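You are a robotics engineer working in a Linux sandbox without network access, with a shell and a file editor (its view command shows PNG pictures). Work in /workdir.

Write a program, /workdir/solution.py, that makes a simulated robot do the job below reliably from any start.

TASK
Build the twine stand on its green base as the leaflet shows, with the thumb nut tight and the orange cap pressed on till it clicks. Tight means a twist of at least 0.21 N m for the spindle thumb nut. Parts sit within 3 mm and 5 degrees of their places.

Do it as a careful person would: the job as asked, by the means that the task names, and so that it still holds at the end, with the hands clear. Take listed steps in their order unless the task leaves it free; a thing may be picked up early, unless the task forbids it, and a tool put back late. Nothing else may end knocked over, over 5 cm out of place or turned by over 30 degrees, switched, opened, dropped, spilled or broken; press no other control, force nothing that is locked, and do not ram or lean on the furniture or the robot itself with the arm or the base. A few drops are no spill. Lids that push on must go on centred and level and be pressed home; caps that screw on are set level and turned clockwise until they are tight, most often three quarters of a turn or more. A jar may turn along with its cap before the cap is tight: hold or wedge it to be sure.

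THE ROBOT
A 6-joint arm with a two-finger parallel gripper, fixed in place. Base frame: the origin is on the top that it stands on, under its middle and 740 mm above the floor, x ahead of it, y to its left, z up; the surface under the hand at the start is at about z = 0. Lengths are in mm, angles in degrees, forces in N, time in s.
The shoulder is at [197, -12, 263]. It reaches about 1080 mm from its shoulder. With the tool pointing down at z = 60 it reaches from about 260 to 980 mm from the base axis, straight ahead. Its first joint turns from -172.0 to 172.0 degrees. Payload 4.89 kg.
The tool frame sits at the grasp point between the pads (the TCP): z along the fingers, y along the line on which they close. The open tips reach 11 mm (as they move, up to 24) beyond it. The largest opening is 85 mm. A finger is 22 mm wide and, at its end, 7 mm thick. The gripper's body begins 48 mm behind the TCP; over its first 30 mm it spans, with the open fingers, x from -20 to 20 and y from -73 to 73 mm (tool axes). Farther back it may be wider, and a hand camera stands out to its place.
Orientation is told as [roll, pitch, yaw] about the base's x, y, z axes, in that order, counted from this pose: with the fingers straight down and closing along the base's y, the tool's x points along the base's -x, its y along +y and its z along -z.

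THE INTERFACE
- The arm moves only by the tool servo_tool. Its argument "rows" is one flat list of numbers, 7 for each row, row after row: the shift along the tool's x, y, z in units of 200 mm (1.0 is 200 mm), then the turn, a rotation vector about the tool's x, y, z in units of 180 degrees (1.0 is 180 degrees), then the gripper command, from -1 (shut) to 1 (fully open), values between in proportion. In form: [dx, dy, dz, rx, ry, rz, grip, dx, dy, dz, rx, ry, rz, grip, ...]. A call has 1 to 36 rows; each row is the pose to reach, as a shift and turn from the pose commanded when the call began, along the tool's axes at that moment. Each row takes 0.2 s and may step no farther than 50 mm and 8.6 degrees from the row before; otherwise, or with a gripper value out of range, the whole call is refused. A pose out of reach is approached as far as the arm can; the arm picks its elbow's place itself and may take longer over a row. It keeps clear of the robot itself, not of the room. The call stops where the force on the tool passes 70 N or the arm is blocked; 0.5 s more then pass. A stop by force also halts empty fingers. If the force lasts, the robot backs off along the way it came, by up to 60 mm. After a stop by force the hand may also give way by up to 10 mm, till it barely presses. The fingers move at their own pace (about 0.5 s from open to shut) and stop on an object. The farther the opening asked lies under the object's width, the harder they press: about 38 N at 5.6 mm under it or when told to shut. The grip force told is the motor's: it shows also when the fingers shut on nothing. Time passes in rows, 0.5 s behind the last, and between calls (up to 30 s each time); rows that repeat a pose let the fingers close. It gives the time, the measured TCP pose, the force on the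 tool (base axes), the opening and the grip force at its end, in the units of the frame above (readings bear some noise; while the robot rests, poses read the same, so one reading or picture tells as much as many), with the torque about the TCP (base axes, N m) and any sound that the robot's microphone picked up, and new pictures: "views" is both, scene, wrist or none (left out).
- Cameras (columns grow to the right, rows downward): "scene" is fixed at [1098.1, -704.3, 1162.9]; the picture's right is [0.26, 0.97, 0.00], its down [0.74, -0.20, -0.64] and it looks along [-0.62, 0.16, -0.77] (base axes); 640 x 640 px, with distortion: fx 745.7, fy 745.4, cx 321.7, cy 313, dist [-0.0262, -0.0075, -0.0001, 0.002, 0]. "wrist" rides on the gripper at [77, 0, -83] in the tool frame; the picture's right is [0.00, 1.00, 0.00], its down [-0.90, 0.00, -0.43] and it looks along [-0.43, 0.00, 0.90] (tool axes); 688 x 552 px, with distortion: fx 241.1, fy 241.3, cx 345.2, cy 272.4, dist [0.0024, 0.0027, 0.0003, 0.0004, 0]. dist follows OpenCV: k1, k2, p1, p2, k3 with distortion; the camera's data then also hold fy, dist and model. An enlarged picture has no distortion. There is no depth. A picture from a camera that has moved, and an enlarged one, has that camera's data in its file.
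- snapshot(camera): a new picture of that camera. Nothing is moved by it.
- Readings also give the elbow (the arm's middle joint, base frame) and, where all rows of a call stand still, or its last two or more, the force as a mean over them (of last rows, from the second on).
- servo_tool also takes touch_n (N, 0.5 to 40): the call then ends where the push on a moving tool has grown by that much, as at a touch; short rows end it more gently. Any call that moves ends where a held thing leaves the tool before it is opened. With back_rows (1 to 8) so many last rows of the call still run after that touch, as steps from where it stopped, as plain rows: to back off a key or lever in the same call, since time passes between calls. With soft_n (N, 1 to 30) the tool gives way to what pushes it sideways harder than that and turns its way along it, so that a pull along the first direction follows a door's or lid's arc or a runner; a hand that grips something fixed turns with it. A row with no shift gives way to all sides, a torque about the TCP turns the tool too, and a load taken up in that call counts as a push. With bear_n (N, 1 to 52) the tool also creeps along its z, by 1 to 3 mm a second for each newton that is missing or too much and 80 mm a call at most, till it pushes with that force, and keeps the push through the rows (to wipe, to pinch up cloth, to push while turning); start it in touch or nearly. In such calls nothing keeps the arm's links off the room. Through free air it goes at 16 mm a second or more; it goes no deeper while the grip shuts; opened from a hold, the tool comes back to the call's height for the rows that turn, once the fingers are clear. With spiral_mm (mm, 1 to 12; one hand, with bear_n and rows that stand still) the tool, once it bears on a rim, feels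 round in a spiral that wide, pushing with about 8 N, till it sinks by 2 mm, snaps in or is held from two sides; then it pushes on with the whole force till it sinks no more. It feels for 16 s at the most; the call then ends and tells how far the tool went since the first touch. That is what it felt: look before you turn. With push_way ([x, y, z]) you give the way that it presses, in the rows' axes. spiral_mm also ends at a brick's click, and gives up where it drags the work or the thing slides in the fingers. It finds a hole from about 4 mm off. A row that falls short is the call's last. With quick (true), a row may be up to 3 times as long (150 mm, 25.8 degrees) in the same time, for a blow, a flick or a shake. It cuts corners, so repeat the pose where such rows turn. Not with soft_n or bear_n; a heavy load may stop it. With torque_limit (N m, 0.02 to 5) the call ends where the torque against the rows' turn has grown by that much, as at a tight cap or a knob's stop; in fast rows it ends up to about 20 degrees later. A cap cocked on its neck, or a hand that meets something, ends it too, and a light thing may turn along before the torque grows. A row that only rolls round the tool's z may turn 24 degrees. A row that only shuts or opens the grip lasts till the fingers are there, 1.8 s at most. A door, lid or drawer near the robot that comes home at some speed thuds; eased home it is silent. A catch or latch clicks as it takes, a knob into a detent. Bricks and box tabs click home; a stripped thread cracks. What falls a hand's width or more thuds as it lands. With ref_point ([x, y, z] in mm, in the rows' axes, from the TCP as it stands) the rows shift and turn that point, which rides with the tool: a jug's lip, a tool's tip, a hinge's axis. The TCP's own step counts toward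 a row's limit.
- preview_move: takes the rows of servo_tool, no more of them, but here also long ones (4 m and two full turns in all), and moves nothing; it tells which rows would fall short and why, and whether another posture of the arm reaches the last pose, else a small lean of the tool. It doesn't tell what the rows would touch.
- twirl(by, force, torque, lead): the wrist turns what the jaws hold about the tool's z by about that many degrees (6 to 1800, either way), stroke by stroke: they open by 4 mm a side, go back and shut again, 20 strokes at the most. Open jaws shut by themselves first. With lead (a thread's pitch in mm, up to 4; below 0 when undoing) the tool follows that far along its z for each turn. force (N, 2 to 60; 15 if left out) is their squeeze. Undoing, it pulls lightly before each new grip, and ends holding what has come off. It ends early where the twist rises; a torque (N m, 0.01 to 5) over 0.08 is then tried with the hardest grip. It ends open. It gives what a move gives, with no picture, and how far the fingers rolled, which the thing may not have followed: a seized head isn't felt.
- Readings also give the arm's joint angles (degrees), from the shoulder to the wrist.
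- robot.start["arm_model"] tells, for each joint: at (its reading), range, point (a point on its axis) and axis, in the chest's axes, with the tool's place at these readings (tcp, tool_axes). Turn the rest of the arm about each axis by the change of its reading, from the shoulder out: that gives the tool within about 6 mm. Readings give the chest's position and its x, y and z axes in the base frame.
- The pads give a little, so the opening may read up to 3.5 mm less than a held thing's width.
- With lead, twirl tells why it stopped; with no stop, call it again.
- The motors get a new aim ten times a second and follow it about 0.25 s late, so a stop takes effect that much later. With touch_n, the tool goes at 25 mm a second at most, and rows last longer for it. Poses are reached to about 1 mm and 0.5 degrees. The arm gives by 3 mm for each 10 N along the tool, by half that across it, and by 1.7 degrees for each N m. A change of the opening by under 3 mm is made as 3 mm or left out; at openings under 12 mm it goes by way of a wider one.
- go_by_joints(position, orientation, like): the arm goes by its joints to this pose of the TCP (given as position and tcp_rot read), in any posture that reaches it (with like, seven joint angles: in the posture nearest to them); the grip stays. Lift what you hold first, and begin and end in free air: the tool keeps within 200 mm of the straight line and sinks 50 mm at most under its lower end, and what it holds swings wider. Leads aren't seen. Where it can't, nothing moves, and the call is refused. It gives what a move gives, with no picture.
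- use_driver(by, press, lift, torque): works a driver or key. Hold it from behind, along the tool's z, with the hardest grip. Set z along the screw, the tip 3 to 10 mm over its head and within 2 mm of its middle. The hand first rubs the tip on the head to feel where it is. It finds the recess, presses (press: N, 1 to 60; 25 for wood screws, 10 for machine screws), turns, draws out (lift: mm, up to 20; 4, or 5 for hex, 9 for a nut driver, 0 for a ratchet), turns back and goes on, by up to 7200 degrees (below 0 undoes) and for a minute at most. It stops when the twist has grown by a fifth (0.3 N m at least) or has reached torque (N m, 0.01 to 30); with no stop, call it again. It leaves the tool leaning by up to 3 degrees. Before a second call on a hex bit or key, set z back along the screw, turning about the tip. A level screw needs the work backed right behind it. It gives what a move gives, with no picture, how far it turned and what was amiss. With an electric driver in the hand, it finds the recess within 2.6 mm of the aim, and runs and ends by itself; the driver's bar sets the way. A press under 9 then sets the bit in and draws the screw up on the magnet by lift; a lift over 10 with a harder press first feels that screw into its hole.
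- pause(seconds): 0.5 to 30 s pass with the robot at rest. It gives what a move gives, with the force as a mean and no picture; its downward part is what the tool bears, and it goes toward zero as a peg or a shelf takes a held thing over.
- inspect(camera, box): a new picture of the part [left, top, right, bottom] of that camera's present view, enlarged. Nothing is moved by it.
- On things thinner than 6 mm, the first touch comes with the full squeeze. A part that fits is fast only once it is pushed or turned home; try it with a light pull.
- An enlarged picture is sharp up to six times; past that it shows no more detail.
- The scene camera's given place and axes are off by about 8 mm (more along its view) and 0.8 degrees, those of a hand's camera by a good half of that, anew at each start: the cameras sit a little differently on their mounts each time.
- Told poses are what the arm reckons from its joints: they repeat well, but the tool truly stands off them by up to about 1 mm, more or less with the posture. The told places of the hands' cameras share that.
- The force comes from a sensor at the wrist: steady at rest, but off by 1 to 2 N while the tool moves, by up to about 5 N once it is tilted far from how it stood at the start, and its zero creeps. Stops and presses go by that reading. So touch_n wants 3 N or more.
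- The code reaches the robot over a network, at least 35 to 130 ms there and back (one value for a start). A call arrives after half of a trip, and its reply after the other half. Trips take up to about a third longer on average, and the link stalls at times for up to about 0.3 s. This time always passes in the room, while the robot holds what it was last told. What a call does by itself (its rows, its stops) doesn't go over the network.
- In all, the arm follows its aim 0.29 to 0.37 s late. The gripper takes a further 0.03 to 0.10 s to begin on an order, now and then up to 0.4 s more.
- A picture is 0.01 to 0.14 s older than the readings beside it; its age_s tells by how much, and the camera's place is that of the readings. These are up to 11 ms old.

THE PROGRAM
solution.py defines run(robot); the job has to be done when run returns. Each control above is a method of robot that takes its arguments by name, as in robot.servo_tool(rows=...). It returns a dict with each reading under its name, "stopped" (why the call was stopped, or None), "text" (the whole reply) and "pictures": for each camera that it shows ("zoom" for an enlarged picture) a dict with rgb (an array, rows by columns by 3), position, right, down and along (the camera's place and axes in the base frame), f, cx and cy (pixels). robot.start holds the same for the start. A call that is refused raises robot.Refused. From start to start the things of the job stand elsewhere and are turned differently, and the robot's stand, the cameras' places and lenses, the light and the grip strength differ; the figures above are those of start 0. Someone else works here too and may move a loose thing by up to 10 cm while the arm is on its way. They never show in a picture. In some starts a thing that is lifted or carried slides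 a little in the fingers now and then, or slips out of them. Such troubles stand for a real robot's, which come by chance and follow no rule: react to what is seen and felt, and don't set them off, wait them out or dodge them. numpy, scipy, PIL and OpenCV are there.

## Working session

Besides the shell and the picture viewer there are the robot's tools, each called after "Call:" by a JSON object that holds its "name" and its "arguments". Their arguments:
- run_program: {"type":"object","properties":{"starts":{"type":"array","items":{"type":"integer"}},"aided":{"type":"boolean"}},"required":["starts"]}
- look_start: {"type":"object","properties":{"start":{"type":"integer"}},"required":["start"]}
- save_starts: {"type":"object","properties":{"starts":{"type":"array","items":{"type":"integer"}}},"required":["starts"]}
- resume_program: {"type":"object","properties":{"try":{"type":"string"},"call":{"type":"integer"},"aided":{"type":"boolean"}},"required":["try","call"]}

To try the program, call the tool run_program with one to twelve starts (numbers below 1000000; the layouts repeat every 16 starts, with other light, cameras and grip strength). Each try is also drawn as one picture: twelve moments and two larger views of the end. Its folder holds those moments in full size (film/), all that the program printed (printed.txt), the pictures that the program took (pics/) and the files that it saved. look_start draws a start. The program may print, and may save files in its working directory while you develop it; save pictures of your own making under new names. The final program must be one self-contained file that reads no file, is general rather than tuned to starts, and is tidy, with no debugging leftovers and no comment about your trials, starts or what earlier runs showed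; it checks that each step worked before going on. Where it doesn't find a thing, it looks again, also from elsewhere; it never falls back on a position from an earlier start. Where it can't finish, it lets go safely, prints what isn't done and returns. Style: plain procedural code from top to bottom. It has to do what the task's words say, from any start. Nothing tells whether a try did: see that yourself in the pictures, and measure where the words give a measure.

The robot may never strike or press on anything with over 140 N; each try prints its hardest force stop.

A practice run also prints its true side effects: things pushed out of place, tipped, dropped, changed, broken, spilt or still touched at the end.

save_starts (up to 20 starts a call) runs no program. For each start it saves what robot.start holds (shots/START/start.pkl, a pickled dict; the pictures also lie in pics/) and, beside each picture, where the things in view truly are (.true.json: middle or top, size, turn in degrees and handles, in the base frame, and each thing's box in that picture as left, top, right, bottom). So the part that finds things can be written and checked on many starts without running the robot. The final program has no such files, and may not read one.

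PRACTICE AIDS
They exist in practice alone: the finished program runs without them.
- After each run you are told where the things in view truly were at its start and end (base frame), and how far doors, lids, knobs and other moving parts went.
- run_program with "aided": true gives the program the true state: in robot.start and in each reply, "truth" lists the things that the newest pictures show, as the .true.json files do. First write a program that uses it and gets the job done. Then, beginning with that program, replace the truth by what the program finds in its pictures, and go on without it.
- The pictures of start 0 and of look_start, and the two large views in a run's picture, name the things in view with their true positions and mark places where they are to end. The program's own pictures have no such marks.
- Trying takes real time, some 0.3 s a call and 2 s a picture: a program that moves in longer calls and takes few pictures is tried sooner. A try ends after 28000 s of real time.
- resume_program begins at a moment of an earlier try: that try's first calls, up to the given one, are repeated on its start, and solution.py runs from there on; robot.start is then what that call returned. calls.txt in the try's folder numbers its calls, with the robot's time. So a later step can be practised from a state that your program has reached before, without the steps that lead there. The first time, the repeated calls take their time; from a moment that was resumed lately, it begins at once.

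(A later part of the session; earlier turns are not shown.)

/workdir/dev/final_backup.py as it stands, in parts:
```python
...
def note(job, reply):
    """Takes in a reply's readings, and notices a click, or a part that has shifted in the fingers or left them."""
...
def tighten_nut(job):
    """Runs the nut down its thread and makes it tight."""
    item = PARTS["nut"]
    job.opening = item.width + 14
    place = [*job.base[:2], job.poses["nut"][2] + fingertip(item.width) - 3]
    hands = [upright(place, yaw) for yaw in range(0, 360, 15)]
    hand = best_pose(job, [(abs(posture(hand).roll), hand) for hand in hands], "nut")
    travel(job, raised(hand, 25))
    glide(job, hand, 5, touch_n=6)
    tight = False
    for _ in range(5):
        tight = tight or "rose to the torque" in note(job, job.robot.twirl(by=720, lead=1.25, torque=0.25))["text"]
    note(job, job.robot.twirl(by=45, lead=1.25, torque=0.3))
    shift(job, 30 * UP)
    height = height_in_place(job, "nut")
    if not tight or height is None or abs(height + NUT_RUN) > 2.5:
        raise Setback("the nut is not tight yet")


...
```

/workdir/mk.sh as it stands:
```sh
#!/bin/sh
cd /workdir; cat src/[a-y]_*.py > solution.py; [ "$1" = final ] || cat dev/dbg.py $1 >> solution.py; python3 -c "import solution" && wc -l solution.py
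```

Call:
{"name": "resume_program", "arguments": {"try": "025_start101", "call": 212, "aided": true}}

```text
start 101: the program ran to its end; ended at 565 s after 44 calls; force stops 0; side effects: none; picture: runs/031_start101/film.png
truly, at the start (base frame, mm): spool carrier middle [864.0, -341.0, 11.0], turned -15.0 degrees; twine spool middle [881.0, -250.0, 37.0], turned -53.0 degrees; centring cone middle [465.0, -357.0, 12.0], turned 59.0 degrees; square guide post middle [711.0, -328.0, 61.0], turned 166.0 degrees; guide pulley middle [506.0, -349.0, 7.0], turned 122.0 degrees; drag weight middle [528.0, -244.0, 6.0], turned -3.0 degrees; spindle thumb nut middle [512.0, -292.0, 8.0], turned -102.0 degrees; post cap middle [933.0, -180.0, 9.0], turned 85.0 degrees; battery leaflet middle [144.0, -527.0, 133.0], turned -180.0 degrees; battery case lid middle [144.0, -343.0, 43.0], turned -180.0 degrees; large round battery middle [316.0, -338.0, 31.0], turned -180.0 degrees
truly, at the end (base frame, mm): spool carrier middle [704.0, -188.0, 24.0], turned 3.0 degrees; twine spool middle [705.0, -188.0, 61.0], turned -143.0 degrees; centring cone middle [705.0, -188.0, 98.0], turned 59.0 degrees; square guide post middle [711.0, -328.0, 61.0], turned 166.0 degrees; guide pulley middle [506.0, -349.0, 7.0], turned 122.0 degrees; drag weight middle [528.0, -244.0, 6.0], turned -3.0 degrees; spindle thumb nut middle [704.0, -188.0, 118.0], turned -107.0 degrees; post cap middle [933.0, -180.0, 9.0], turned 85.0 degrees; drilled beech block middle [663.0, -317.0, 13.0], turned 166.0 degrees; twine stand leaflet middle [590.0, -514.0, 133.0], turned 178.0 degrees; medium round battery middle [382.0, -223.0, 25.0], turned -155.0 degrees; large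 round battery middle [316.0, -188.0, 31.0], turned 130.0 degrees; large round battery middle [316.0, -263.0, 31.0], turned 155.0 degrees
0 -59.7 T -0.01 w 47.3 gf 0.1 None -105.0 []
0 -59.7 T 0.07 w 28.8 gf 39.7 None -105.0 []
-4 -56.1 T -0.19 w 28.8 gf 39.8 None -101.0 []
-4 -52.1 T -0.19 w 28.8 gf 39.6 None -98.0 []
-4 -47.7 T -0.16 w 28.8 gf 40.0 None -93.0 []
-4 -43.9 T -0.12 w 28.8 gf 40.1 None -89.0 []
-4 -39.7 T -0.1 w 28.8 gf 39.7 None -85.0 []
-4 -35.7 T -0.07 w 28.8 gf 40.0 None -81.0 []
-4 -31.8 T -0.05 w 28.8 gf 39.7 None -77.0 []
-4 -27.8 T -0.04 w 28.8 gf 40.0 None -73.0 []
-4 -23.5 T -0.01 w 28.8 gf 40.0 None -69.0 []
-4 -19.8 T -0.07 w 28.8 gf 39.4 None -65.0 []
-4 -15.8 T -0.06 w 28.8 gf 39.5 None -61.0 []
-4 -11.6 T -0.03 w 28.8 gf 39.9 None -57.0 []
-4 -7.6 T -0.04 w 28.8 gf 40.0 None -53.0 []
-4 -3.6 T -0.03 w 28.8 gf 39.7 None -49.0 []
-4 0.5 T -0.05 w 28.8 gf 39.9 None -45.0 []
-4 4.3 T -0.02 w 28.8 gf 40.4 None -41.0 []
-4 8.5 T -0.03 w 28.8 gf 40.0 None -37.0 []
-4 12.2 T -0.04 w 28.8 gf 39.4 None -33.0 []
-4 16.4 T -0.04 w 28.8 gf 40.1 None -29.0 []
-4 20.2 T -0.06 w 28.8 gf 40.0 None -25.0 []
4 16.7 T 0.02 w 28.8 gf 39.8 None -29.0 []
4 12.6 T 0.03 w 28.8 gf 40.1 None -33.0 []
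4 8.6 T 0.04 w 28.8 gf 40.1 None -37.0 []
4 4.6 T 0.02 w 28.8 gf 39.8 None -41.0 []
4 0.7 T 0.03 w 28.8 gf 39.8 None -45.0 []
4 -3.5 T 0.0 w 28.8 gf 40.1 None -49.0 []
4 -7.4 T 0.02 w 28.8 gf 39.7 None -53.0 []
4 -11.4 T 0.03 w 28.8 gf 40.0 None -57.0 []
4 -15.4 T 0.01 w 28.8 gf 39.5 None -60.0 []
4 -19.4 T 0.02 w 28.8 gf 39.4 None -64.0 []
4 -23.3 T 0.04 w 28.8 gf 39.5 None -68.0 []
4 -27.6 T 0.05 w 28.8 gf 40.2 None -73.0 []
4 -31.5 T 0.05 w 28.8 gf 39.9 None -77.0 []
4 -35.3 T 0.05 w 28.8 gf 39.8 None -80.0 []
4 -39.2 T 0.1 w 28.8 gf 40.2 None -84.0 []
4 -43.1 T 0.05 w 28.8 gf 39.3 None -88.0 []
4 -47.3 T 0.15 w 28.8 gf 40.0 None -92.0 []
4 -51.2 T 0.16 w 28.8 gf 39.1 None -96.0 []
4 -55.0 T 0.23 w 28.8 gf 39.5 None -100.0 []
4 -59.1 T 0.35 w 28.8 gf 40.1 None -104.0 []
4 -62.8 T 0.41 w 29.3 gf 39.9 None -107.0 []
0 -63.4 T -0.02 w 47.3 gf 0.0 None -107.0 []
```

```bash
cd /workdir && cat > solution.py <<'EOF'
def run(robot):
    def go(angle, grip=-1, n=1, **k):
        r = robot.servo_tool(rows=[0, 0, 0, 0, 0, angle / 180, grip] * n, views='wrist', **k)
        t = r['truth']['things'] if isinstance(r['truth'], dict) else r['truth']
        nut = next(x for x in t if 'nut' in x['name'])
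        print(angle, r['tcp_rot'][2], 'T', r['wrist_torque'][2], 'w', r['width'], 'gf', r['grip_force'], r['stopped'], nut['yaw'], [l for l in r['text'].split('\n') if 'heard' in l or 'sound' in l])
        return nut['yaw']
    go(0, grip=0.1)
    go(0, n=6)
    for k in range(30):
        if go(-8) > -5: break
    for k in range(30):
        go(3)
    go(0, grip=0.1, n=4)
EOF
```

```text
(no output)
```

Call:
{"name": "resume_program", "arguments": {"try": "028_start120", "call": 323, "aided": true}}

```text
start 120: the program ran to its end; ended at 706 s after 42 calls; force stops 0; side effects: none; picture: runs/032_start120/film.png
truly, at the start (base frame, mm): spool carrier middle [876.0, -190.0, 11.0], turned -118.0 degrees; twine spool middle [644.0, -66.0, 37.0], turned 88.0 degrees; centring cone middle [485.0, -111.0, 12.0], turned -89.0 degrees; square guide post middle [729.0, -325.0, 61.0], turned -179.0 degrees; guide pulley middle [509.0, -275.0, 7.0], turned -72.0 degrees; drag weight middle [458.0, -185.0, 6.0], turned 97.0 degrees; spindle thumb nut middle [511.0, -14.0, 8.0], turned -19.0 degrees; post cap middle [654.0, -261.0, 9.0], turned -7.0 degrees; large round battery middle [317.0, -338.0, 31.0], turned -180.0 degrees; large round battery middle [317.0, -263.0, 31.0], turned 155.0 degrees; medium round battery middle [383.0, -298.0, 25.0], turned -130.0 degrees; medium round battery middle [383.0, -223.0, 25.0], turned -155.0 degrees; large round battery middle [317.0, -188.0, 31.0], turned 130.0 degrees; battery case lid middle [145.0, -343.0, 43.0], turned 180.0 degrees; battery leaflet middle [145.0, -527.0, 133.0], turned 180.0 degrees; battery case middle [145.0, -188.0, 17.0], turned -180.0 degrees
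truly, at the end (base frame, mm): spool carrier middle [705.0, -188.0, 24.0], turned 177.0 degrees; twine spool middle [706.0, -188.0, 61.0], turned 21.0 degrees; centring cone middle [705.0, -188.0, 98.0], turned -136.0 degrees; square guide post middle [729.0, -325.0, 61.0], turned -179.0 degrees; guide pulley middle [509.0, -275.0, 7.0], turned -72.0 degrees; drag weight middle [458.0, -185.0, 6.0], turned 97.0 degrees; spindle thumb nut middle [705.0, -188.0, 118.0], turned -49.0 degrees; post cap middle [654.0, -261.0, 9.0], turned -7.0 degrees; drilled beech block middle [679.0, -326.0, 13.0], turned -179.0 degrees; twine stand leaflet middle [603.0, -483.0, 133.0], turned -179.0 degrees; medium round battery middle [383.0, -223.0, 25.0], turned -155.0 degrees; medium round battery middle [383.0, -298.0, 25.0], turned -130.0 degrees; large round battery middle [317.0, -188.0, 31.0], turned 130.0 degrees; large round battery middle [317.0, -263.0, 31.0], turned 155.0 degrees; large round battery middle [317.0, -338.0, 31.0], turned -180.0 degrees
0 -82.9 T -0.01 w 45.4 gf 0.0 None -49.0 []
0 -83.0 T -0.02 w 29.9 gf 20.6 None -49.0 []
-8 -74.9 T -0.13 w 29.9 gf 20.4 None -48.0 []
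-8 -66.7 T -0.01 w 29.2 gf 20.5 None -48.0 []
-8 -59.2 T -0.23 w 29.2 gf 21.0 None -45.0 []
-8 -51.2 T -0.15 w 29.2 gf 20.9 None -37.0 []
-8 -43.1 T -0.11 w 29.2 gf 20.8 None -29.0 []
-8 -35.0 T -0.08 w 29.2 gf 20.6 None -21.0 []
-8 -26.8 T -0.06 w 29.2 gf 21.2 None -13.0 []
-8 -19.0 T -0.04 w 29.2 gf 20.7 None -5.0 []
-8 -10.8 T -0.04 w 29.2 gf 20.6 None 3.0 []
3 -13.7 T 0.01 w 29.2 gf 21.0 None 0.0 []
3 -16.8 T 0.02 w 29.2 gf 21.0 None -3.0 []
3 -19.7 T 0.01 w 29.2 gf 20.6 None -6.0 []
3 -22.8 T 0.03 w 29.2 gf 20.7 None -9.0 []
3 -25.8 T 0.04 w 29.2 gf 20.8 None -12.0 []
3 -28.8 T 0.05 w 29.2 gf 21.1 None -15.0 []
3 -31.8 T 0.06 w 29.2 gf 21.6 None -18.0 []
3 -34.6 T 0.07 w 29.2 gf 20.4 None -20.0 []
3 -37.7 T 0.07 w 29.2 gf 20.2 None -23.0 []
3 -40.7 T 0.08 w 29.2 gf 21.0 None -26.0 []
3 -43.7 T 0.09 w 29.2 gf 20.9 None -29.0 []
3 -46.7 T 0.1 w 29.2 gf 20.8 None -32.0 []
3 -49.6 T 0.13 w 28.8 gf 20.9 None -35.0 []
3 -52.4 T 0.13 w 28.8 gf 20.5 None -37.0 []
3 -55.2 T 0.14 w 29.2 gf 21.1 None -40.0 []
3 -58.3 T 0.19 w 29.2 gf 20.8 None -42.0 []
3 -61.5 T 0.24 w 29.2 gf 21.3 None -45.0 []
3 -64.1 T 0.24 w 29.2 gf 20.2 None -47.0 []
3 -67.3 T 0.26 w 29.5 gf 21.4 None -48.0 []
3 -70.2 T 0.22 w 29.5 gf 20.9 None -48.0 []
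3 -73.5 T 0.18 w 29.9 gf 21.0 None -48.0 []
3 -76.4 T 0.17 w 29.9 gf 21.2 None -48.0 []
3 -79.4 T 0.13 w 29.9 gf 20.4 None -48.0 []
3 -82.6 T 0.08 w 29.9 gf 20.8 None -48.0 []
3 -85.6 T 0.05 w 29.5 gf 20.7 None -48.0 []
3 -88.7 T -0.02 w 29.5 gf 20.9 None -48.0 []
3 -91.7 T -0.01 w 29.2 gf 21.0 None -48.0 []
3 -94.3 T 0.17 w 28.8 gf 20.4 None -49.0 []
3 -97.2 T 0.27 w 29.2 gf 21.2 None -49.0 []
3 -100.3 T 0.23 w 29.5 gf 21.2 None -49.0 []
0 -100.8 T -0.01 w 46.8 gf 0.1 None -49.0 []
```

```bash
cd /workdir && python3 - <<'EOF'
p='src/g_work.py'; s=open(p).read()
old='''    tight = False
    for _ in range(5):
        tight = tight or "rose to the torque" in note(job, job.robot.twirl(by=720, lead=1.25, torque=0.25))["text"]
'''
new='''    tight = False
    for torque in [0.25] * 5 + [0.23]:
        tight = tight or "rose to the torque" in note(job, job.robot.twirl(by=720, lead=1.25, torque=torque))["text"]
'''
assert old in s
open(p,'w').write(s.replace(old,new))
EOF
./mk.sh final; awk 'length>120' solution.py; python3 -m pyflakes solution.py 2>/dev/null; cp solution.py dev/final_backup.py
```

```text
1212 solution.py
```

Call:
{"name": "run_program", "arguments": {"starts": [200,201,202,203,204,205,206,207,208,209,210,211]}}

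```text
start 200: the program ran to its end; ended at 808 s after 400 calls; force stops 0; side effects: none; picture: runs/033_start200/film.png
truly, at the start (base frame, mm): spool carrier middle [875.0, -189.0, 11.0], turned -118.0 degrees; twine spool middle [643.0, -66.0, 37.0], turned 88.0 degrees; centring cone middle [484.0, -111.0, 12.0], turned -89.0 degrees; square guide post middle [729.0, -325.0, 61.0], turned -179.0 degrees; guide pulley middle [508.0, -275.0, 7.0], turned -72.0 degrees; drag weight middle [457.0, -185.0, 6.0], turned 97.0 degrees; spindle thumb nut middle [510.0, -14.0, 8.0], turned -19.0 degrees; post cap middle [653.0, -261.0, 9.0], turned -7.0 degrees
truly, at the end (base frame, mm): spool carrier middle [704.0, -187.0, 24.0], turned -175.0 degrees; twine spool middle [704.0, -187.0, 61.0], turned 27.0 degrees; centring cone middle [704.0, -188.0, 98.0], turned -88.0 degrees; square guide post middle [602.0, -187.0, 69.0], turned -180.0 degrees; guide pulley middle [602.0, -188.0, 96.0], turned -15.0 degrees; drag weight middle [602.0, -188.0, 109.0], turned 143.0 degrees; spindle thumb nut middle [704.0, -188.0, 118.0], turned -46.0 degrees; post cap middle [602.0, -188.0, 125.0], turned -112.0 degrees; drilled beech block middle [679.0, -326.0, 13.0], turned -179.0 degrees; medium round battery middle [382.0, -223.0, 25.0], turned -155.0 degrees; medium round battery middle [382.0, -298.0, 25.0], turned -130.0 degrees; twine stand leaflet middle [602.0, -482.0, 133.0], turned -179.0 degrees; large round battery middle [316.0, -188.0, 31.0], turned 130.0 degrees; large round battery middle [316.0, -263.0, 31.0], turned 155.0 degrees; large round battery middle [316.0, -338.0, 31.0], turned -180.0 degrees
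the nut is no longer where it was
The twine stand is built.

start 201: the program ran to its end; ended at 877 s after 443 calls; force stops 0; side effects: none; picture: runs/033_start201/film.png
truly, at the start (base frame, mm): spool carrier middle [859.0, -294.0, 11.0], turned 30.0 degrees; twine spool middle [877.0, -101.0, 37.0], turned 120.0 degrees; centring cone middle [761.0, -256.0, 13.0], turned -161.0 degrees; square guide post middle [629.0, -299.0, 61.0], turned -179.0 degrees; guide pulley middle [763.0, -111.0, 7.0], turned -15.0 degrees; drag weight middle [401.0, -359.0, 6.0], turned 78.0 degrees; spindle thumb nut middle [579.0, -362.0, 8.0], turned 174.0 degrees; post cap middle [899.0, -195.0, 9.0], turned -62.0 degrees; large round battery middle [317.0, -338.0, 31.0], turned -180.0 degrees; large round battery middle [317.0, -263.0, 31.0], turned 155.0 degrees; medium round battery middle [383.0, -298.0, 25.0], turned -130.0 degrees; medium round battery middle [383.0, -223.0, 25.0], turned -155.0 degrees; large round battery middle [317.0, -188.0, 31.0], turned 130.0 degrees; battery case lid middle [145.0, -343.0, 43.0], turned 180.0 degrees; battery leaflet middle [145.0, -527.0, 133.0], turned 180.0 degrees; battery case middle [145.0, -188.0, 17.0], turned -180.0 degrees
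truly, at the end (base frame, mm): spool carrier middle [705.0, -188.0, 25.0], turned -29.0 degrees; twine spool middle [706.0, -188.0, 61.0], turned 27.0 degrees; centring cone middle [705.0, -188.0, 98.0], turned -150.0 degrees; square guide post middle [603.0, -188.0, 69.0], turned -180.0 degrees; guide pulley middle [603.0, -188.0, 96.0], turned 15.0 degrees; drag weight middle [604.0, -188.0, 109.0], turned -165.0 degrees; spindle thumb nut middle [705.0, -188.0, 118.0], turned -147.0 degrees; post cap middle [604.0, -188.0, 125.0], turned -149.0 degrees; drilled beech block middle [578.0, -300.0, 13.0], turned -179.0 degrees; medium round battery middle [383.0, -223.0, 25.0], turned -155.0 degrees; medium round battery middle [383.0, -298.0, 25.0], turned -130.0 degrees; large round battery middle [317.0, -263.0, 31.0], turned 155.0 degrees; twine stand leaflet middle [665.0, -527.0, 133.0], turned 180.0 degrees; large round battery middle [317.0, -338.0, 31.0], turned -180.0 degrees
the spool is no longer where it was
the nut slipped out of the fingers
the weight slipped out of the fingers
The twine stand is built.

start 202: the program ran to its end; ended at 837 s after 410 calls; force stops 0; side effects: none; picture: runs/033_start202/film.png
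truly, at the start (base frame, mm): spool carrier middle [820.0, -70.0, 11.0], turned 174.0 degrees; twine spool middle [852.0, -324.0, 37.0], turned -29.0 degrees; centring cone middle [734.0, -223.0, 26.0], turned -37.0 degrees; square guide post middle [706.0, -322.0, 61.0], turned 177.0 degrees; guide pulley middle [529.0, -288.0, 7.0], turned 66.0 degrees; drag weight middle [597.0, -253.0, 6.0], turned -97.0 degrees; spindle thumb nut middle [487.0, -219.0, 8.0], turned 107.0 degrees; post cap middle [722.0, -391.0, 9.0], turned 176.0 degrees; medium round battery middle [383.0, -223.0, 25.0], turned -155.0 degrees; large round battery middle [317.0, -188.0, 31.0], turned 130.0 degrees; medium round battery middle [383.0, -298.0, 25.0], turned -130.0 degrees; large round battery middle [317.0, -263.0, 31.0], turned 155.0 degrees; large round battery middle [317.0, -338.0, 31.0], turned -180.0 degrees; drilled beech block middle [656.0, -320.0, 13.0], turned 177.0 degrees
truly, at the end (base frame, mm): spool carrier middle [705.0, -188.0, 25.0], turned 143.0 degrees; twine spool middle [705.0, -188.0, 61.0], turned 61.0 degrees; centring cone middle [705.0, -188.0, 98.0], turned -54.0 degrees; square guide post middle [603.0, -188.0, 69.0], turned -180.0 degrees; guide pulley middle [603.0, -188.0, 96.0], turned 37.0 degrees; drag weight middle [603.0, -188.0, 109.0], turned -53.0 degrees; spindle thumb nut middle [705.0, -188.0, 118.0], turned 41.0 degrees; post cap middle [603.0, -188.0, 124.0], turned 116.0 degrees; drilled beech block middle [656.0, -320.0, 13.0], turned 177.0 degrees; medium round battery middle [383.0, -223.0, 25.0], turned -155.0 degrees; medium round battery middle [383.0, -298.0, 25.0], turned -130.0 degrees; large round battery middle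 [317.0, -188.0, 31.0], turned 130.0 degrees; large round battery middle [317.0, -263.0, 31.0], turned 155.0 degrees; twine stand leaflet middle [665.0, -527.0, 133.0], turned 180.0 degrees; large round battery middle [317.0, -338.0, 31.0], turned -180.0 degrees
The twine stand is built.

start 203: the program ran to its end; ended at 944 s after 491 calls; force stops 0; side effects: none; picture: runs/033_start203/film.png
truly, at the start (base frame, mm): spool carrier middle [901.0, -322.0, 11.0], turned -62.0 degrees; twine spool middle [593.0, -98.0, 37.0], turned -17.0 degrees; centring cone middle [969.0, -28.0, 13.0], turned -36.0 degrees; square guide post middle [855.0, -67.0, 61.0], turned -3.0 degrees; guide pulley middle [685.0, -355.0, 7.0], turned 92.0 degrees; drag weight middle [746.0, -102.0, 6.0], turned 32.0 degrees; spindle thumb nut middle [923.0, -145.0, 8.0], turned 80.0 degrees; post cap middle [634.0, -351.0, 9.0], turned -83.0 degrees; clothes basket middle [315.0, 88.0, 43.0], turned 0.0 degrees; folded red t-shirt middle [184.0, -265.0, 50.0], turned 0.0 degrees
truly, at the end (base frame, mm): spool carrier middle [795.0, -212.0, 25.0], turned 0.0 degrees; twine spool middle [795.0, -212.0, 61.0], turned -92.0 degrees; centring cone middle [795.0, -212.0, 98.0], turned -134.0 degrees; square guide post middle [897.0, -212.0, 69.0], turned 0.0 degrees; guide pulley middle [897.0, -212.0, 96.0], turned 152.0 degrees; drag weight middle [898.0, -212.0, 109.0], turned -73.0 degrees; spindle thumb nut middle [795.0, -212.0, 118.0], turned 120.0 degrees; post cap middle [897.0, -212.0, 124.0], turned -159.0 degrees; drilled beech block middle [905.0, -69.0, 13.0], turned -3.0 degrees; medium round battery middle [1117.0, -177.0, 25.0],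 turned 25.0 degrees; medium round battery middle [1117.0, -102.0, 25.0], turned 50.0 degrees; large round battery middle [1183.0, -212.0, 31.0], turned -50.0 degrees; twine stand leaflet middle [854.0, 114.0, 133.0], turned 1.0 degrees; large round battery middle [1183.0, -137.0, 31.0], turned -25.0 degrees; large round battery middle [1183.0, -62.0, 31.0], turned 0.0 degrees
the cap slipped out of the fingers
the cap has to be stood up and gripped anew
the cap has to be stood up and gripped anew
The twine stand is built.

start 204: the program ran to its end; ended at 785 s after 385 calls; force stops 0; side effects: none; picture: runs/033_start204/film.png
truly, at the start (base frame, mm): spool carrier middle [858.0, -352.0, 11.0], turned -165.0 degrees; twine spool middle [729.0, -51.0, 37.0], turned 96.0 degrees; centring cone middle [451.0, -65.0, 13.0], turned 9.0 degrees; square guide post middle [735.0, -336.0, 61.0], turned 161.0 degrees; guide pulley middle [543.0, -62.0, 7.0], turned -39.0 degrees; drag weight middle [467.0, -212.0, 6.0], turned 174.0 degrees; spindle thumb nut middle [424.0, -42.0, 8.0], turned 125.0 degrees; post cap middle [855.0, -236.0, 9.0], turned 135.0 degrees; medium round battery middle [382.0, -223.0, 25.0], turned -155.0 degrees; large round battery middle [316.0, -188.0, 31.0], turned 130.0 degrees; medium round battery middle [382.0, -298.0, 25.0], turned -130.0 degrees; large round battery middle [316.0, -263.0, 31.0], turned 155.0 degrees; large round battery middle [316.0, -338.0, 31.0], turned -180.0 degrees; drilled beech block middle [688.0, -319.0, 13.0], turned 161.0 degrees
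truly, at the end (base frame, mm): spool carrier middle [704.0, -187.0, 25.0], turned 162.0 degrees; twine spool middle [705.0, -187.0, 61.0], turned 5.0 degrees; centring cone middle [705.0, -187.0, 98.0], turned -50.0 degrees; square guide post middle [602.0, -188.0, 69.0], turned 90.0 degrees; guide pulley middle [602.0, -187.0, 96.0], turned 20.0 degrees; drag weight middle [602.0, -187.0, 109.0], turned -96.0 degrees; spindle thumb nut middle [704.0, -187.0, 118.0], turned 76.0 degrees; post cap middle [602.0, -188.0, 124.0], turned 45.0 degrees; drilled beech block middle [687.0, -319.0, 13.0], turned 161.0 degrees; medium round battery middle [382.0, -223.0, 25.0], turned -155.0 degrees; medium round battery middle [382.0, -298.0, 25.0], turned -130.0 degrees; large round battery middle [316.0, -188.0, 31.0], turned 130.0 degrees; large round battery middle [316.0, -263.0, 31.0], turned 155.0 degrees; twine stand leaflet middle [716.0, -520.0, 133.0], turned -179.0 degrees; large round battery middle [316.0, -338.0, 31.0], turned -180.0 degrees
The twine stand is built.

start 205: the program ran to its end; ended at 788 s after 407 calls; force stops 0; side effects: none; picture: runs/033_start205/film.png
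truly, at the start (base frame, mm): spool carrier middle [851.0, -309.0, 11.0], turned 37.0 degrees; twine spool middle [814.0, -100.0, 37.0], turned 176.0 degrees; centring cone middle [671.0, -190.0, 26.0], turned 80.0 degrees; square guide post middle [621.0, -318.0, 61.0], turned 161.0 degrees; guide pulley middle [478.0, -183.0, 7.0], turned 125.0 degrees; drag weight middle [599.0, -59.0, 6.0], turned -125.0 degrees; spindle thumb nut middle [466.0, -414.0, 8.0], turned -146.0 degrees; post cap middle [921.0, -274.0, 9.0], turned 172.0 degrees; battery leaflet middle [145.0, -527.0, 133.0], turned 180.0 degrees; battery case lid middle [145.0, -343.0, 43.0], turned 180.0 degrees; large round battery middle [317.0, -338.0, 31.0], turned -180.0 degrees; large round battery middle [317.0, -263.0, 31.0], turned 155.0 degrees; medium round battery middle [383.0, -298.0, 25.0], turned -130.0 degrees
truly, at the end (base frame, mm): spool carrier middle [705.0, -188.0, 25.0], turned 129.0 degrees; twine spool middle [705.0, -188.0, 61.0], turned 86.0 degrees; centring cone middle [705.0, -188.0, 98.0], turned -11.0 degrees; square guide post middle [603.0, -188.0, 69.0], turned -180.0 degrees; guide pulley middle [603.0, -189.0, 96.0], turned -175.0 degrees; drag weight middle [603.0, -188.0, 109.0], turned 158.0 degrees; spindle thumb nut middle [705.0, -188.0, 118.0], turned -76.0 degrees; post cap middle [603.0, -188.0, 124.0], turned 173.0 degrees; drilled beech block middle [573.0, -301.0, 13.0], turned 161.0 degrees; medium round battery middle [383.0, -223.0, 25.0], turned -155.0 degrees; medium round battery middle [383.0, -298.0, 25.0], turned -130.0 degrees; large round battery middle [317.0, -188.0, 31.0], turned 130.0 degrees; large round battery middle [317.0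, -263.0, 31.0], turned 155.0 degrees; twine stand leaflet middle [745.0, -512.0, 133.0], turned -178.0 degrees; large round battery middle [317.0, -338.0, 31.0], turned -180.0 degrees
The twine stand is built.

start 206: the program ran to its end; ended at 765 s after 382 calls; force stops 0; side effects: none; picture: runs/033_start206/film.png
truly, at the start (base frame, mm): spool carrier middle [917.0, -279.0, 11.0], turned -27.0 degrees; twine spool middle [897.0, -107.0, 37.0], turned -159.0 degrees; centring cone middle [677.0, -91.0, 12.0], turned 63.0 degrees; square guide post middle [817.0, -341.0, 61.0], turned 157.0 degrees; guide pulley middle [588.0, -48.0, 7.0], turned 169.0 degrees; drag weight middle [491.0, -241.0, 6.0], turned 61.0 degrees; spindle thumb nut middle [513.0, -36.0, 8.0], turned -108.0 degrees; post cap middle [650.0, -344.0, 9.0], turned -123.0 degrees
truly, at the end (base frame, mm): spool carrier middle [704.0, -187.0, 24.0], turned -25.0 degrees; twine spool middle [704.0, -187.0, 61.0], turned 111.0 degrees; centring cone middle [704.0, -187.0, 98.0], turned 2.0 degrees; square guide post middle [602.0, -188.0, 69.0], turned -180.0 degrees; guide pulley middle [602.0, -188.0, 96.0], turned -134.0 degrees; drag weight middle [603.0, -188.0, 109.0], turned 136.0 degrees; spindle thumb nut middle [704.0, -188.0, 118.0], turned 155.0 degrees; post cap middle [602.0, -188.0, 124.0], turned 163.0 degrees; medium round battery middle [382.0, -223.0, 25.0], turned -155.0 degrees; drilled beech block middle [771.0, -321.0, 13.0], turned 157.0 degrees; medium round battery middle [382.0, -298.0, 25.0], turned -130.0 degrees; large round battery middle [316.0, -188.0, 31.0], turned 130.0 degrees; twine stand leaflet middle [668.0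, -506.0, 133.0], turned 180.0 degrees; large round battery middle [316.0, -263.0, 31.0], turned 155.0 degrees; large round battery middle [316.0, -338.0, 31.0], turned -180.0 degrees
The twine stand is built.

start 207: the program ran to its end; ended at 857 s after 429 calls; force stops 0; side effects: none; picture: runs/033_start207/film.png
truly, at the start (base frame, mm): spool carrier middle [618.0, -15.0, 11.0], turned 34.0 degrees; twine spool middle [763.0, -263.0, 37.0], turned -66.0 degrees; centring cone middle [381.0, -106.0, 12.0], turned 176.0 degrees; square guide post middle [586.0, -322.0, 61.0], turned 179.0 degrees; guide pulley middle [674.0, -295.0, 7.0], turned -58.0 degrees; drag weight middle [497.0, -71.0, 6.0], turned -105.0 degrees; spindle thumb nut middle [340.0, -399.0, 8.0], turned -159.0 degrees; post cap middle [722.0, -100.0, 9.0], turned -15.0 degrees; medium round battery middle [333.0, -298.0, 25.0], turned -130.0 degrees; large round battery middle [267.0, -338.0, 31.0], turned -180.0 degrees; large round battery middle [267.0, -263.0, 31.0], turned 155.0 degrees; medium round battery middle [333.0, -223.0, 25.0], turned -155.0 degrees; drilled beech block middle [536.0, -321.0, 13.0], turned 179.0 degrees; twine stand leaflet middle [653.0, -473.0, 133.0], turned -180.0 degrees; large round battery middle [267.0, -188.0, 31.0], turned 130.0 degrees; battery leaflet middle [95.0, -526.0, 133.0], turned 180.0 degrees
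truly, at the end (base frame, mm): spool carrier middle [656.0, -188.0, 25.0], turned -24.0 degrees; twine spool middle [656.0, -188.0, 61.0], turned 7.0 degrees; centring cone middle [656.0, -188.0, 99.0], turned 120.0 degrees; square guide post middle [553.0, -188.0, 69.0], turned 90.0 degrees; guide pulley middle [553.0, -188.0, 96.0], turned -105.0 degrees; drag weight middle [553.0, -188.0, 109.0], turned 179.0 degrees; spindle thumb nut middle [655.0, -188.0, 118.0], turned -68.0 degrees; post cap middle [553.0, -188.0, 124.0], turned 45.0 degrees; drilled beech block middle [536.0, -321.0, 13.0], turned 179.0 degrees; medium round battery middle [333.0, -223.0, 25.0], turned -155.0 degrees; medium round battery middle [333.0, -298.0, 25.0], turned -130.0 degrees; twine stand leaflet middle [653.0, -473.0, 133.0], turned -180.0 degrees; large round battery middle [267.0, -188.0, 31.0], turned 130.0 degrees; large round battery middle [267.0, -263.0, 31.0], turned 155.0 degrees; large round battery middle [267.0, -338.0, 31.0], turned -180.0 degrees
the spool slipped out of the fingers
the weight slipped out of the fingers
The twine stand is built.

start 208: the program ran to its end; ended at 895 s after 429 calls; force stops 0; side effects: none; picture: runs/033_start208/film.png
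truly, at the start (base frame, mm): spool carrier middle [250.0, -877.0, 11.0], turned -90.0 degrees; twine spool middle [456.0, -621.0, 37.0], turned 56.0 degrees; centring cone middle [123.0, -373.0, 12.0], turned 177.0 degrees; square guide post middle [173.0, -663.0, 61.0], turned 137.0 degrees; guide pulley middle [375.0, -493.0, 7.0], turned 119.0 degrees; drag weight middle [164.0, -530.0, 6.0], turned -128.0 degrees; spindle thumb nut middle [348.0, -333.0, 8.0], turned 30.0 degrees; post cap middle [241.0, -375.0, 9.0], turned -166.0 degrees
truly, at the end (base frame, mm): spool carrier middle [296.0, -561.0, 24.0], turned -89.0 degrees; twine spool middle [296.0, -561.0, 61.0], turned -37.0 degrees; centring cone middle [295.0, -561.0, 98.0], turned 146.0 degrees; square guide post middle [223.0, -488.0, 69.0], turned 135.0 degrees; guide pulley middle [224.0, -488.0, 96.0], turned 89.0 degrees; drag weight middle [223.0, -488.0, 109.0], turned -97.0 degrees; spindle thumb nut middle [295.0, -561.0, 118.0], turned -15.0 degrees; post cap middle [223.0, -488.0, 124.0], turned 118.0 degrees; drilled beech block middle [137.0, -629.0, 13.0], turned 137.0 degrees; medium round battery middle [43.0, -358.0, 25.0], turned 160.0 degrees; medium round battery middle [-10.0, -411.0, 25.0], turned -175.0 degrees; twine stand leaflet middle [13.0, -724.0, 133.0], turned 133.0 degrees; large round battery middle [21.0, -286.0, 31.0], turned 85.0 degrees; large round battery middle [-32.0, -339.0, 31.0], turned 110.0 degrees; large round battery middle [-85.0, -392.0, 31.0], turned 135.0 degrees
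the post slipped out of the fingers
the weight is no longer where it was
The twine stand is built.

start 209: the program ran to its end; ended at 792 s after 398 calls; force stops 0; side effects: none; picture: runs/033_start209/film.png
truly, at the start (base frame, mm): spool carrier middle [738.0, -58.0, 11.0], turned -54.0 degrees; twine spool middle [833.0, -50.0, 37.0], turned -88.0 degrees; centring cone middle [570.0, -105.0, 12.0], turned -46.0 degrees; square guide post middle [714.0, -328.0, 61.0], turned -180.0 degrees; guide pulley middle [548.0, -240.0, 7.0], turned -49.0 degrees; drag weight middle [849.0, -191.0, 6.0], turned -118.0 degrees; spindle thumb nut middle [618.0, -102.0, 8.0], turned 56.0 degrees; post cap middle [927.0, -278.0, 9.0], turned 131.0 degrees
truly, at the end (base frame, mm): spool carrier middle [704.0, -188.0, 24.0], turned -118.0 degrees; twine spool middle [705.0, -187.0, 61.0], turned -178.0 degrees; centring cone middle [705.0, -187.0, 98.0], turned 163.0 degrees; square guide post middle [602.0, -188.0, 69.0], turned 180.0 degrees; guide pulley middle [602.0, -187.0, 96.0], turned -65.0 degrees; drag weight middle [602.0, -188.0, 109.0], turned 153.0 degrees; spindle thumb nut middle [704.0, -188.0, 118.0], turned -38.0 degrees; post cap middle [602.0, -188.0, 124.0], turned -169.0 degrees; drilled beech block middle [664.0, -328.0, 13.0], turned -180.0 degrees; medium round battery middle [382.0, -223.0, 25.0], turned -155.0 degrees; medium round battery middle [382.0, -298.0, 25.0], turned -130.0 degrees; large round battery middle [316.0, -188.0, 31.0], turned 130.0 degrees; large round battery middle [316.0, -263.0, 31.0], turned 155.0 degrees; twine stand leaflet middle [683.0, -512.0, 133.0], turned 178.0 degrees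; large round battery middle [316.0, -338.0, 31.0], turned -180.0 degrees
the carrier is no longer where it was
The twine stand is built.

start 210: the program ran to its end; ended at 778 s after 384 calls; force stops 0; side effects: none; picture: runs/033_start210/film.png
truly, at the start (base frame, mm): spool carrier middle [554.0, -128.0, 11.0], turned -108.0 degrees; twine spool middle [797.0, -231.0, 37.0], turned -102.0 degrees; centring cone middle [750.0, -427.0, 12.0], turned 101.0 degrees; square guide post middle [623.0, -429.0, 61.0], turned 177.0 degrees; guide pulley middle [349.0, -170.0, 7.0], turned -7.0 degrees; drag weight middle [711.0, -331.0, 6.0], turned -21.0 degrees; spindle thumb nut middle [352.0, -359.0, 8.0], turned -119.0 degrees; post cap middle [570.0, -343.0, 9.0], turned 166.0 degrees; medium round battery middle [283.0, -273.0, 25.0], turned -155.0 degrees; large round battery middle [217.0, -238.0, 31.0], turned 130.0 degrees
truly, at the end (base frame, mm): spool carrier middle [606.0, -238.0, 24.0], turned -177.0 degrees; twine spool middle [606.0, -238.0, 61.0], turned 165.0 degrees; centring cone middle [605.0, -238.0, 98.0], turned 87.0 degrees; square guide post middle [503.0, -238.0, 69.0], turned -180.0 degrees; guide pulley middle [503.0, -238.0, 96.0], turned 24.0 degrees; drag weight middle [504.0, -238.0, 109.0], turned -112.0 degrees; spindle thumb nut middle [605.0, -238.0, 118.0], turned 158.0 degrees; post cap middle [503.0, -238.0, 124.0], turned 136.0 degrees; drilled beech block middle [573.0, -426.0, 13.0], turned 177.0 degrees; medium round battery middle [283.0, -273.0, 25.0], turned -155.0 degrees; medium round battery middle [283.0, -348.0, 25.0], turned -130.0 degrees; large round battery middle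 [217.0, -238.0, 31.0], turned 130.0 degrees; large round battery middle [217.0, -313.0, 31.0], turned 155.0 degrees; twine stand leaflet middle [565.0, -577.0, 133.0], turned 180.0 degrees; large round battery middle [217.0, -388.0, 31.0], turned -180.0 degrees
The twine stand is built.

start 211: the program ran to its end; ended at 1404 s after 569 calls; force stops 0; side effects: none; picture: runs/033_start211/film.png
truly, at the start (base frame, mm): spool carrier middle [781.0, 10.0, 11.0], turned 67.0 degrees; twine spool middle [688.0, -34.0, 37.0], turned 146.0 degrees; centring cone middle [924.0, -302.0, 12.0], turned -25.0 degrees; square guide post middle [686.0, -293.0, 61.0], turned 173.0 degrees; guide pulley middle [413.0, -430.0, 7.0], turned -86.0 degrees; drag weight middle [783.0, -338.0, 6.0], turned 127.0 degrees; spindle thumb nut middle [451.0, -174.0, 8.0], turned 16.0 degrees; post cap middle [455.0, -245.0, 9.0], turned 142.0 degrees
truly, at the end (base frame, mm): spool carrier middle [704.0, -187.0, 24.0], turned 3.0 degrees; twine spool middle [704.0, -187.0, 61.0], turned 56.0 degrees; centring cone middle [704.0, -187.0, 98.0], turned 168.0 degrees; square guide post middle [602.0, -187.0, 69.0], turned 180.0 degrees; guide pulley middle [413.0, -430.0, 7.0], turned -86.0 degrees; drag weight middle [783.0, -338.0, 6.0], turned 127.0 degrees; spindle thumb nut middle [704.0, -188.0, 118.0], turned -96.0 degrees; post cap middle [455.0, -245.0, 9.0], turned 142.0 degrees; large round battery middle [316.0, -263.0, 31.0], turned 155.0 degrees; large round battery middle [316.0, -338.0, 31.0], turned -180.0 degrees; medium round battery middle [382.0, -298.0, 25.0], turned -130.0 degrees; large round battery middle [316.0, -188.0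, 31.0], turned 130.0 degrees; medium round battery middle [382.0, -223.0, 25.0], turned -155.0 degrees; battery case lid middle [144.0, -343.0, 43.0], turned -180.0 degrees; battery case middle [144.0, -188.0, 17.0], turned -180.0 degrees; battery leaflet middle [144.0, -527.0, 133.0], turned -180.0 degrees
the pulley was not found
Not fitted: pulley, weight, cap
```

View /workdir/runs/033_start211/film.png

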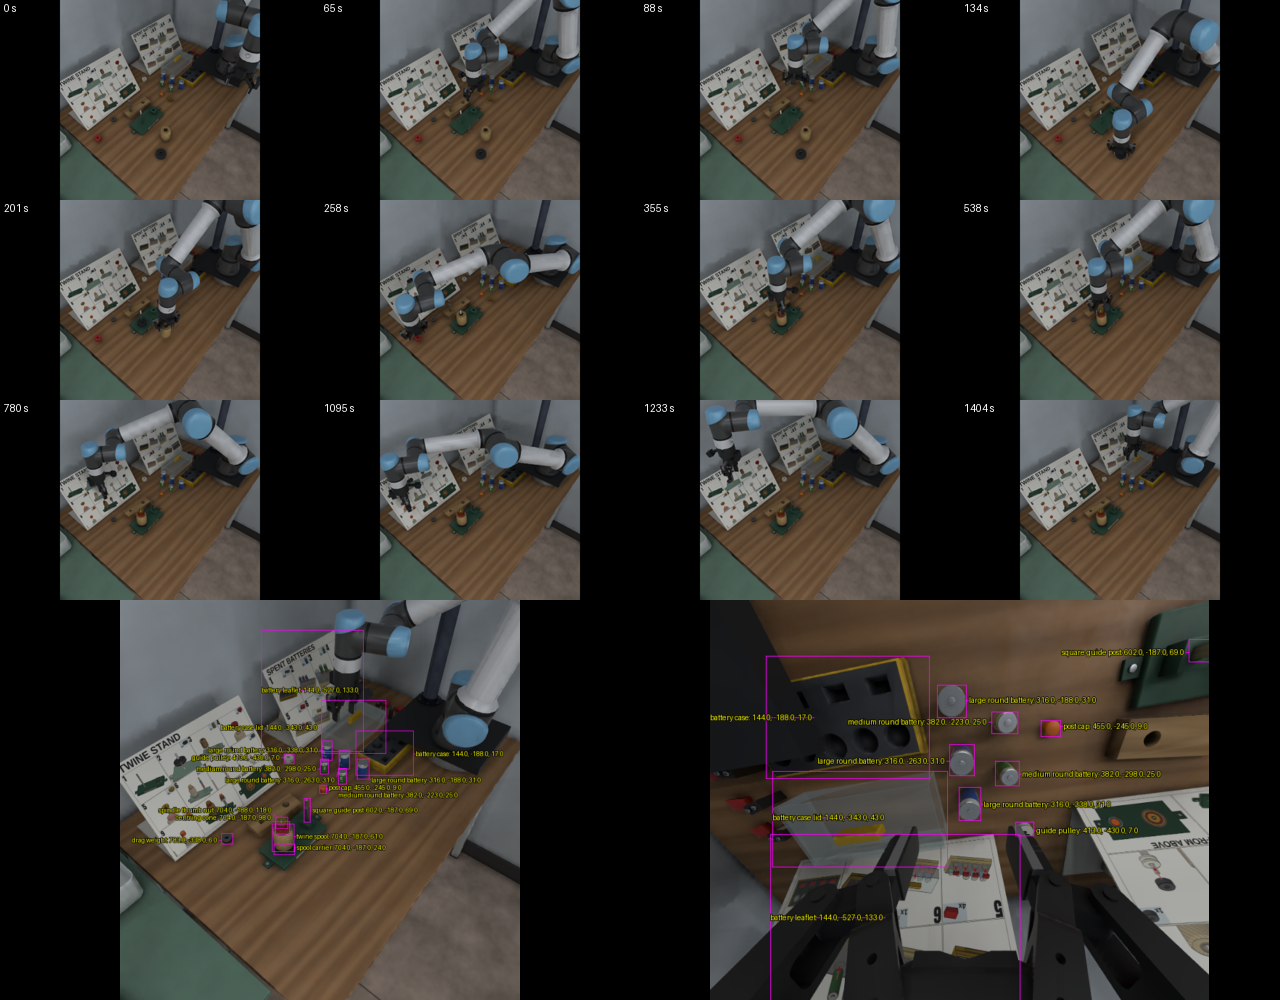

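```bash
cd /workdir; ls runs/033_start211/pics | grep png | tr '\n' ' ' | cut -c1-3000; echo; grep -c . runs/033_start211/calls.txt; sed -n '255,330p' runs/033_start211/calls.txt | tr '\n' ';'
```

```text
000_scene.png 000_wrist.png 004_wrist.png 006_zoom.png 010_wrist.png 013_wrist.png 017_wrist.png 020_wrist.png 024_wrist.png 027_wrist.png 031_zoom.png 034_zoom.png 038_zoom.png 042_zoom.png 046_zoom.png 049_zoom.png 052_zoom.png 056_zoom.png 060_zoom.png 063_zoom.png 066_zoom.png 070_zoom.png 074_wrist.png 078_wrist.png 081_zoom.png 085_zoom.png 089_zoom.png 095_zoom.png 099_zoom.png 109_zoom.png 113_zoom.png 116_wrist.png 119_wrist.png 123_zoom.png 126_zoom.png 130_zoom.png 135_zoom.png 139_zoom.png 150_zoom.png 154_zoom.png 157_wrist.png 160_wrist.png 163_zoom.png 167_zoom.png 170_zoom.png 176_zoom.png 179_zoom.png 191_zoom.png 194_zoom.png 197_wrist.png 200_wrist.png 204_zoom.png 207_zoom.png 210_zoom.png 216_zoom.png 219_zoom.png 231_zoom.png 234_zoom.png 252_zoom.png 255_zoom.png 258_wrist.png 261_wrist.png 265_zoom.png 269_zoom.png 272_zoom.png 277_zoom.png 280_zoom.png 282_zoom.png 293_zoom.png 296_zoom.png 299_wrist.png 302_wrist.png 305_zoom.png 308_zoom.png 312_wrist.png 315_wrist.png 318_zoom.png 321_zoom.png 325_wrist.png 328_wrist.png 331_wrist.png 334_wrist.png 337_wrist.png 340_wrist.png 343_wrist.png 346_wrist.png 350_zoom.png 353_zoom.png 356_wrist.png 359_wrist.png 362_zoom.png 365_zoom.png 369_wrist.png 372_wrist.png 375_wrist.png 378_wrist.png 381_wrist.png 384_wrist.png 387_wrist.png 390_wrist.png 394_zoom.png 397_zoom.png 400_wrist.png 403_wrist.png 406_zoom.png 410_zoom.png 413_wrist.png 416_wrist.png 419_wrist.png 422_wrist.png 426_wrist.png 429_wrist.png 432_wrist.png 435_wrist.png 438_zoom.png 441_zoom.png 445_wrist.png 448_wrist.png 451_zoom.png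 454_zoom.png 459_wrist.png 462_wrist.png 465_wrist.png 468_wrist.png 472_wrist.png 475_wrist.png 478_zoom.png 481_zoom.png 484_wrist.png 487_wrist.png 490_zoom.png 493_zoom.png 497_wrist.png 500_wrist.png 503_wrist.png 506_wrist.png 509_wrist.png 512_wrist.png 515_wrist.png 518_wrist.png 521_zoom.png 524_zoom.png 528_wrist.png 531_wrist.png 534_zoom.png 537_zoom.png 540_wrist.png 543_wrist.png 546_wrist.png 549_wrist.png 552_wrist.png 555_wrist.png 559_wrist.png 562_wrist.png 565_zoom.png 568_zoom.png 571_wrist.png 574_wrist.png 577_zoom.png 580_zoom.png 586_wrist.png 589_wrist.png 592_wrist.png 595_wrist.png 598_wrist.png 601_wrist.png 604_zoom.png 607_zoom.png 610_wrist.png 614_wrist.png 617_zoom.png 620_zoom.png 

569
255 600.4 s inspect;256 600.7 s preview_move;257 604.5 s servo_tool;258 604.6 s inspect;259 605.7 s preview_move;260 608.7 s servo_tool;261 608.9 s snapshot;262 609.2 s preview_move;263 613.0 s servo_tool;264 613.1 s snapshot;265 613.7 s preview_move;266 615.8 s servo_tool;267 615.9 s inspect;268 616.2 s preview_move;269 617.9 s servo_tool;270 618.1 s inspect;271 643.9 s preview_move;272 645.7 s servo_tool;273 645.9 s snapshot;274 646.3 s preview_move;275 650.1 s servo_tool;276 650.2 s snapshot;277 650.7 s preview_move;278 652.6 s servo_tool;279 652.8 s inspect;280 653.2 s preview_move;281 657.0 s servo_tool;282 657.1 s inspect;283 683.5 s preview_move;284 689.3 s servo_tool;285 689.4 s snapshot;286 689.6 s preview_move;287 692.6 s servo_tool;288 692.8 s snapshot;289 693.0 s preview_move;290 696.0 s servo_tool;291 696.1 s snapshot;292 696.3 s preview_move;293 699.3 s servo_tool;294 699.4 s snapshot;295 699.6 s preview_move;296 702.6 s servo_tool;297 702.7 s snapshot;298 702.9 s preview_move;299 705.9 s servo_tool;300 706.0 s snapshot;301 712.6 s preview_move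;302 714.5 s servo_tool;303 714.7 s snapshot;304 715.0 s preview_move;305 718.8 s servo_tool;306 719.0 s snapshot;307 719.8 s preview_move;308 721.7 s servo_tool;309 721.9 s inspect;310 722.1 s preview_move;311 724.9 s servo_tool;312 725.0 s inspect;313 740.0 s preview_move;314 741.8 s servo_tool;315 741.9 s snapshot;316 742.2 s preview_move;317 746.0 s servo_tool;318 746.1 s snapshot;319 747.0 s preview_move;320 749.0 s servo_tool;321 749.1 s inspect;322 749.4 s preview_move;323 753.2 s servo_tool;324 753.4 s inspect;325 780.3 s preview_move;326 785.9 s servo_tool;327 786.0 s snapshot;328 786.2 s preview_move;329 789.2 s servo_tool;330 789.3 s snapshot;
```

```bash
cd /workdir && cat runs/033_start211/pics/010_wrist.json; echo; python3 - <<'EOF'
import cv2,numpy as np
d='runs/033_start211/pics/'
n=['010_wrist','013_wrist','017_wrist','020_wrist','024_wrist','027_wrist','299_wrist','302_wrist','305_zoom','308_zoom','312_wrist','318_zoom']
T=[]
for k in n:
    im=cv2.resize(cv2.imread(d+k+'.png'),(480,385),interpolation=cv2.INTER_AREA); im=np.clip(im*1.5,0,255).astype('u1')
    cv2.putText(im,k,(3,14),0,.5,(0,255,255),1); T.append(im)
cv2.imwrite('dev/m.png',np.vstack([np.hstack(T[i:i+4]) for i in range(0,12,4)]))
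EOF
```

```text
{"position": [829.9, -182.8, 407.8], "right": [0.0126, -0.9999, 0.0036], "down": [-0.9016, -0.0097, 0.4325], "along": [-0.4324, -0.0087, -0.9016], "f": 241.1, "cx": 345.2, "cy": 272.4, "fy": 241.3, "dist": [0.0024, 0.0027, 0.0003, 0.0004, 0], "model": "radial", "age_s": 0.027}
```

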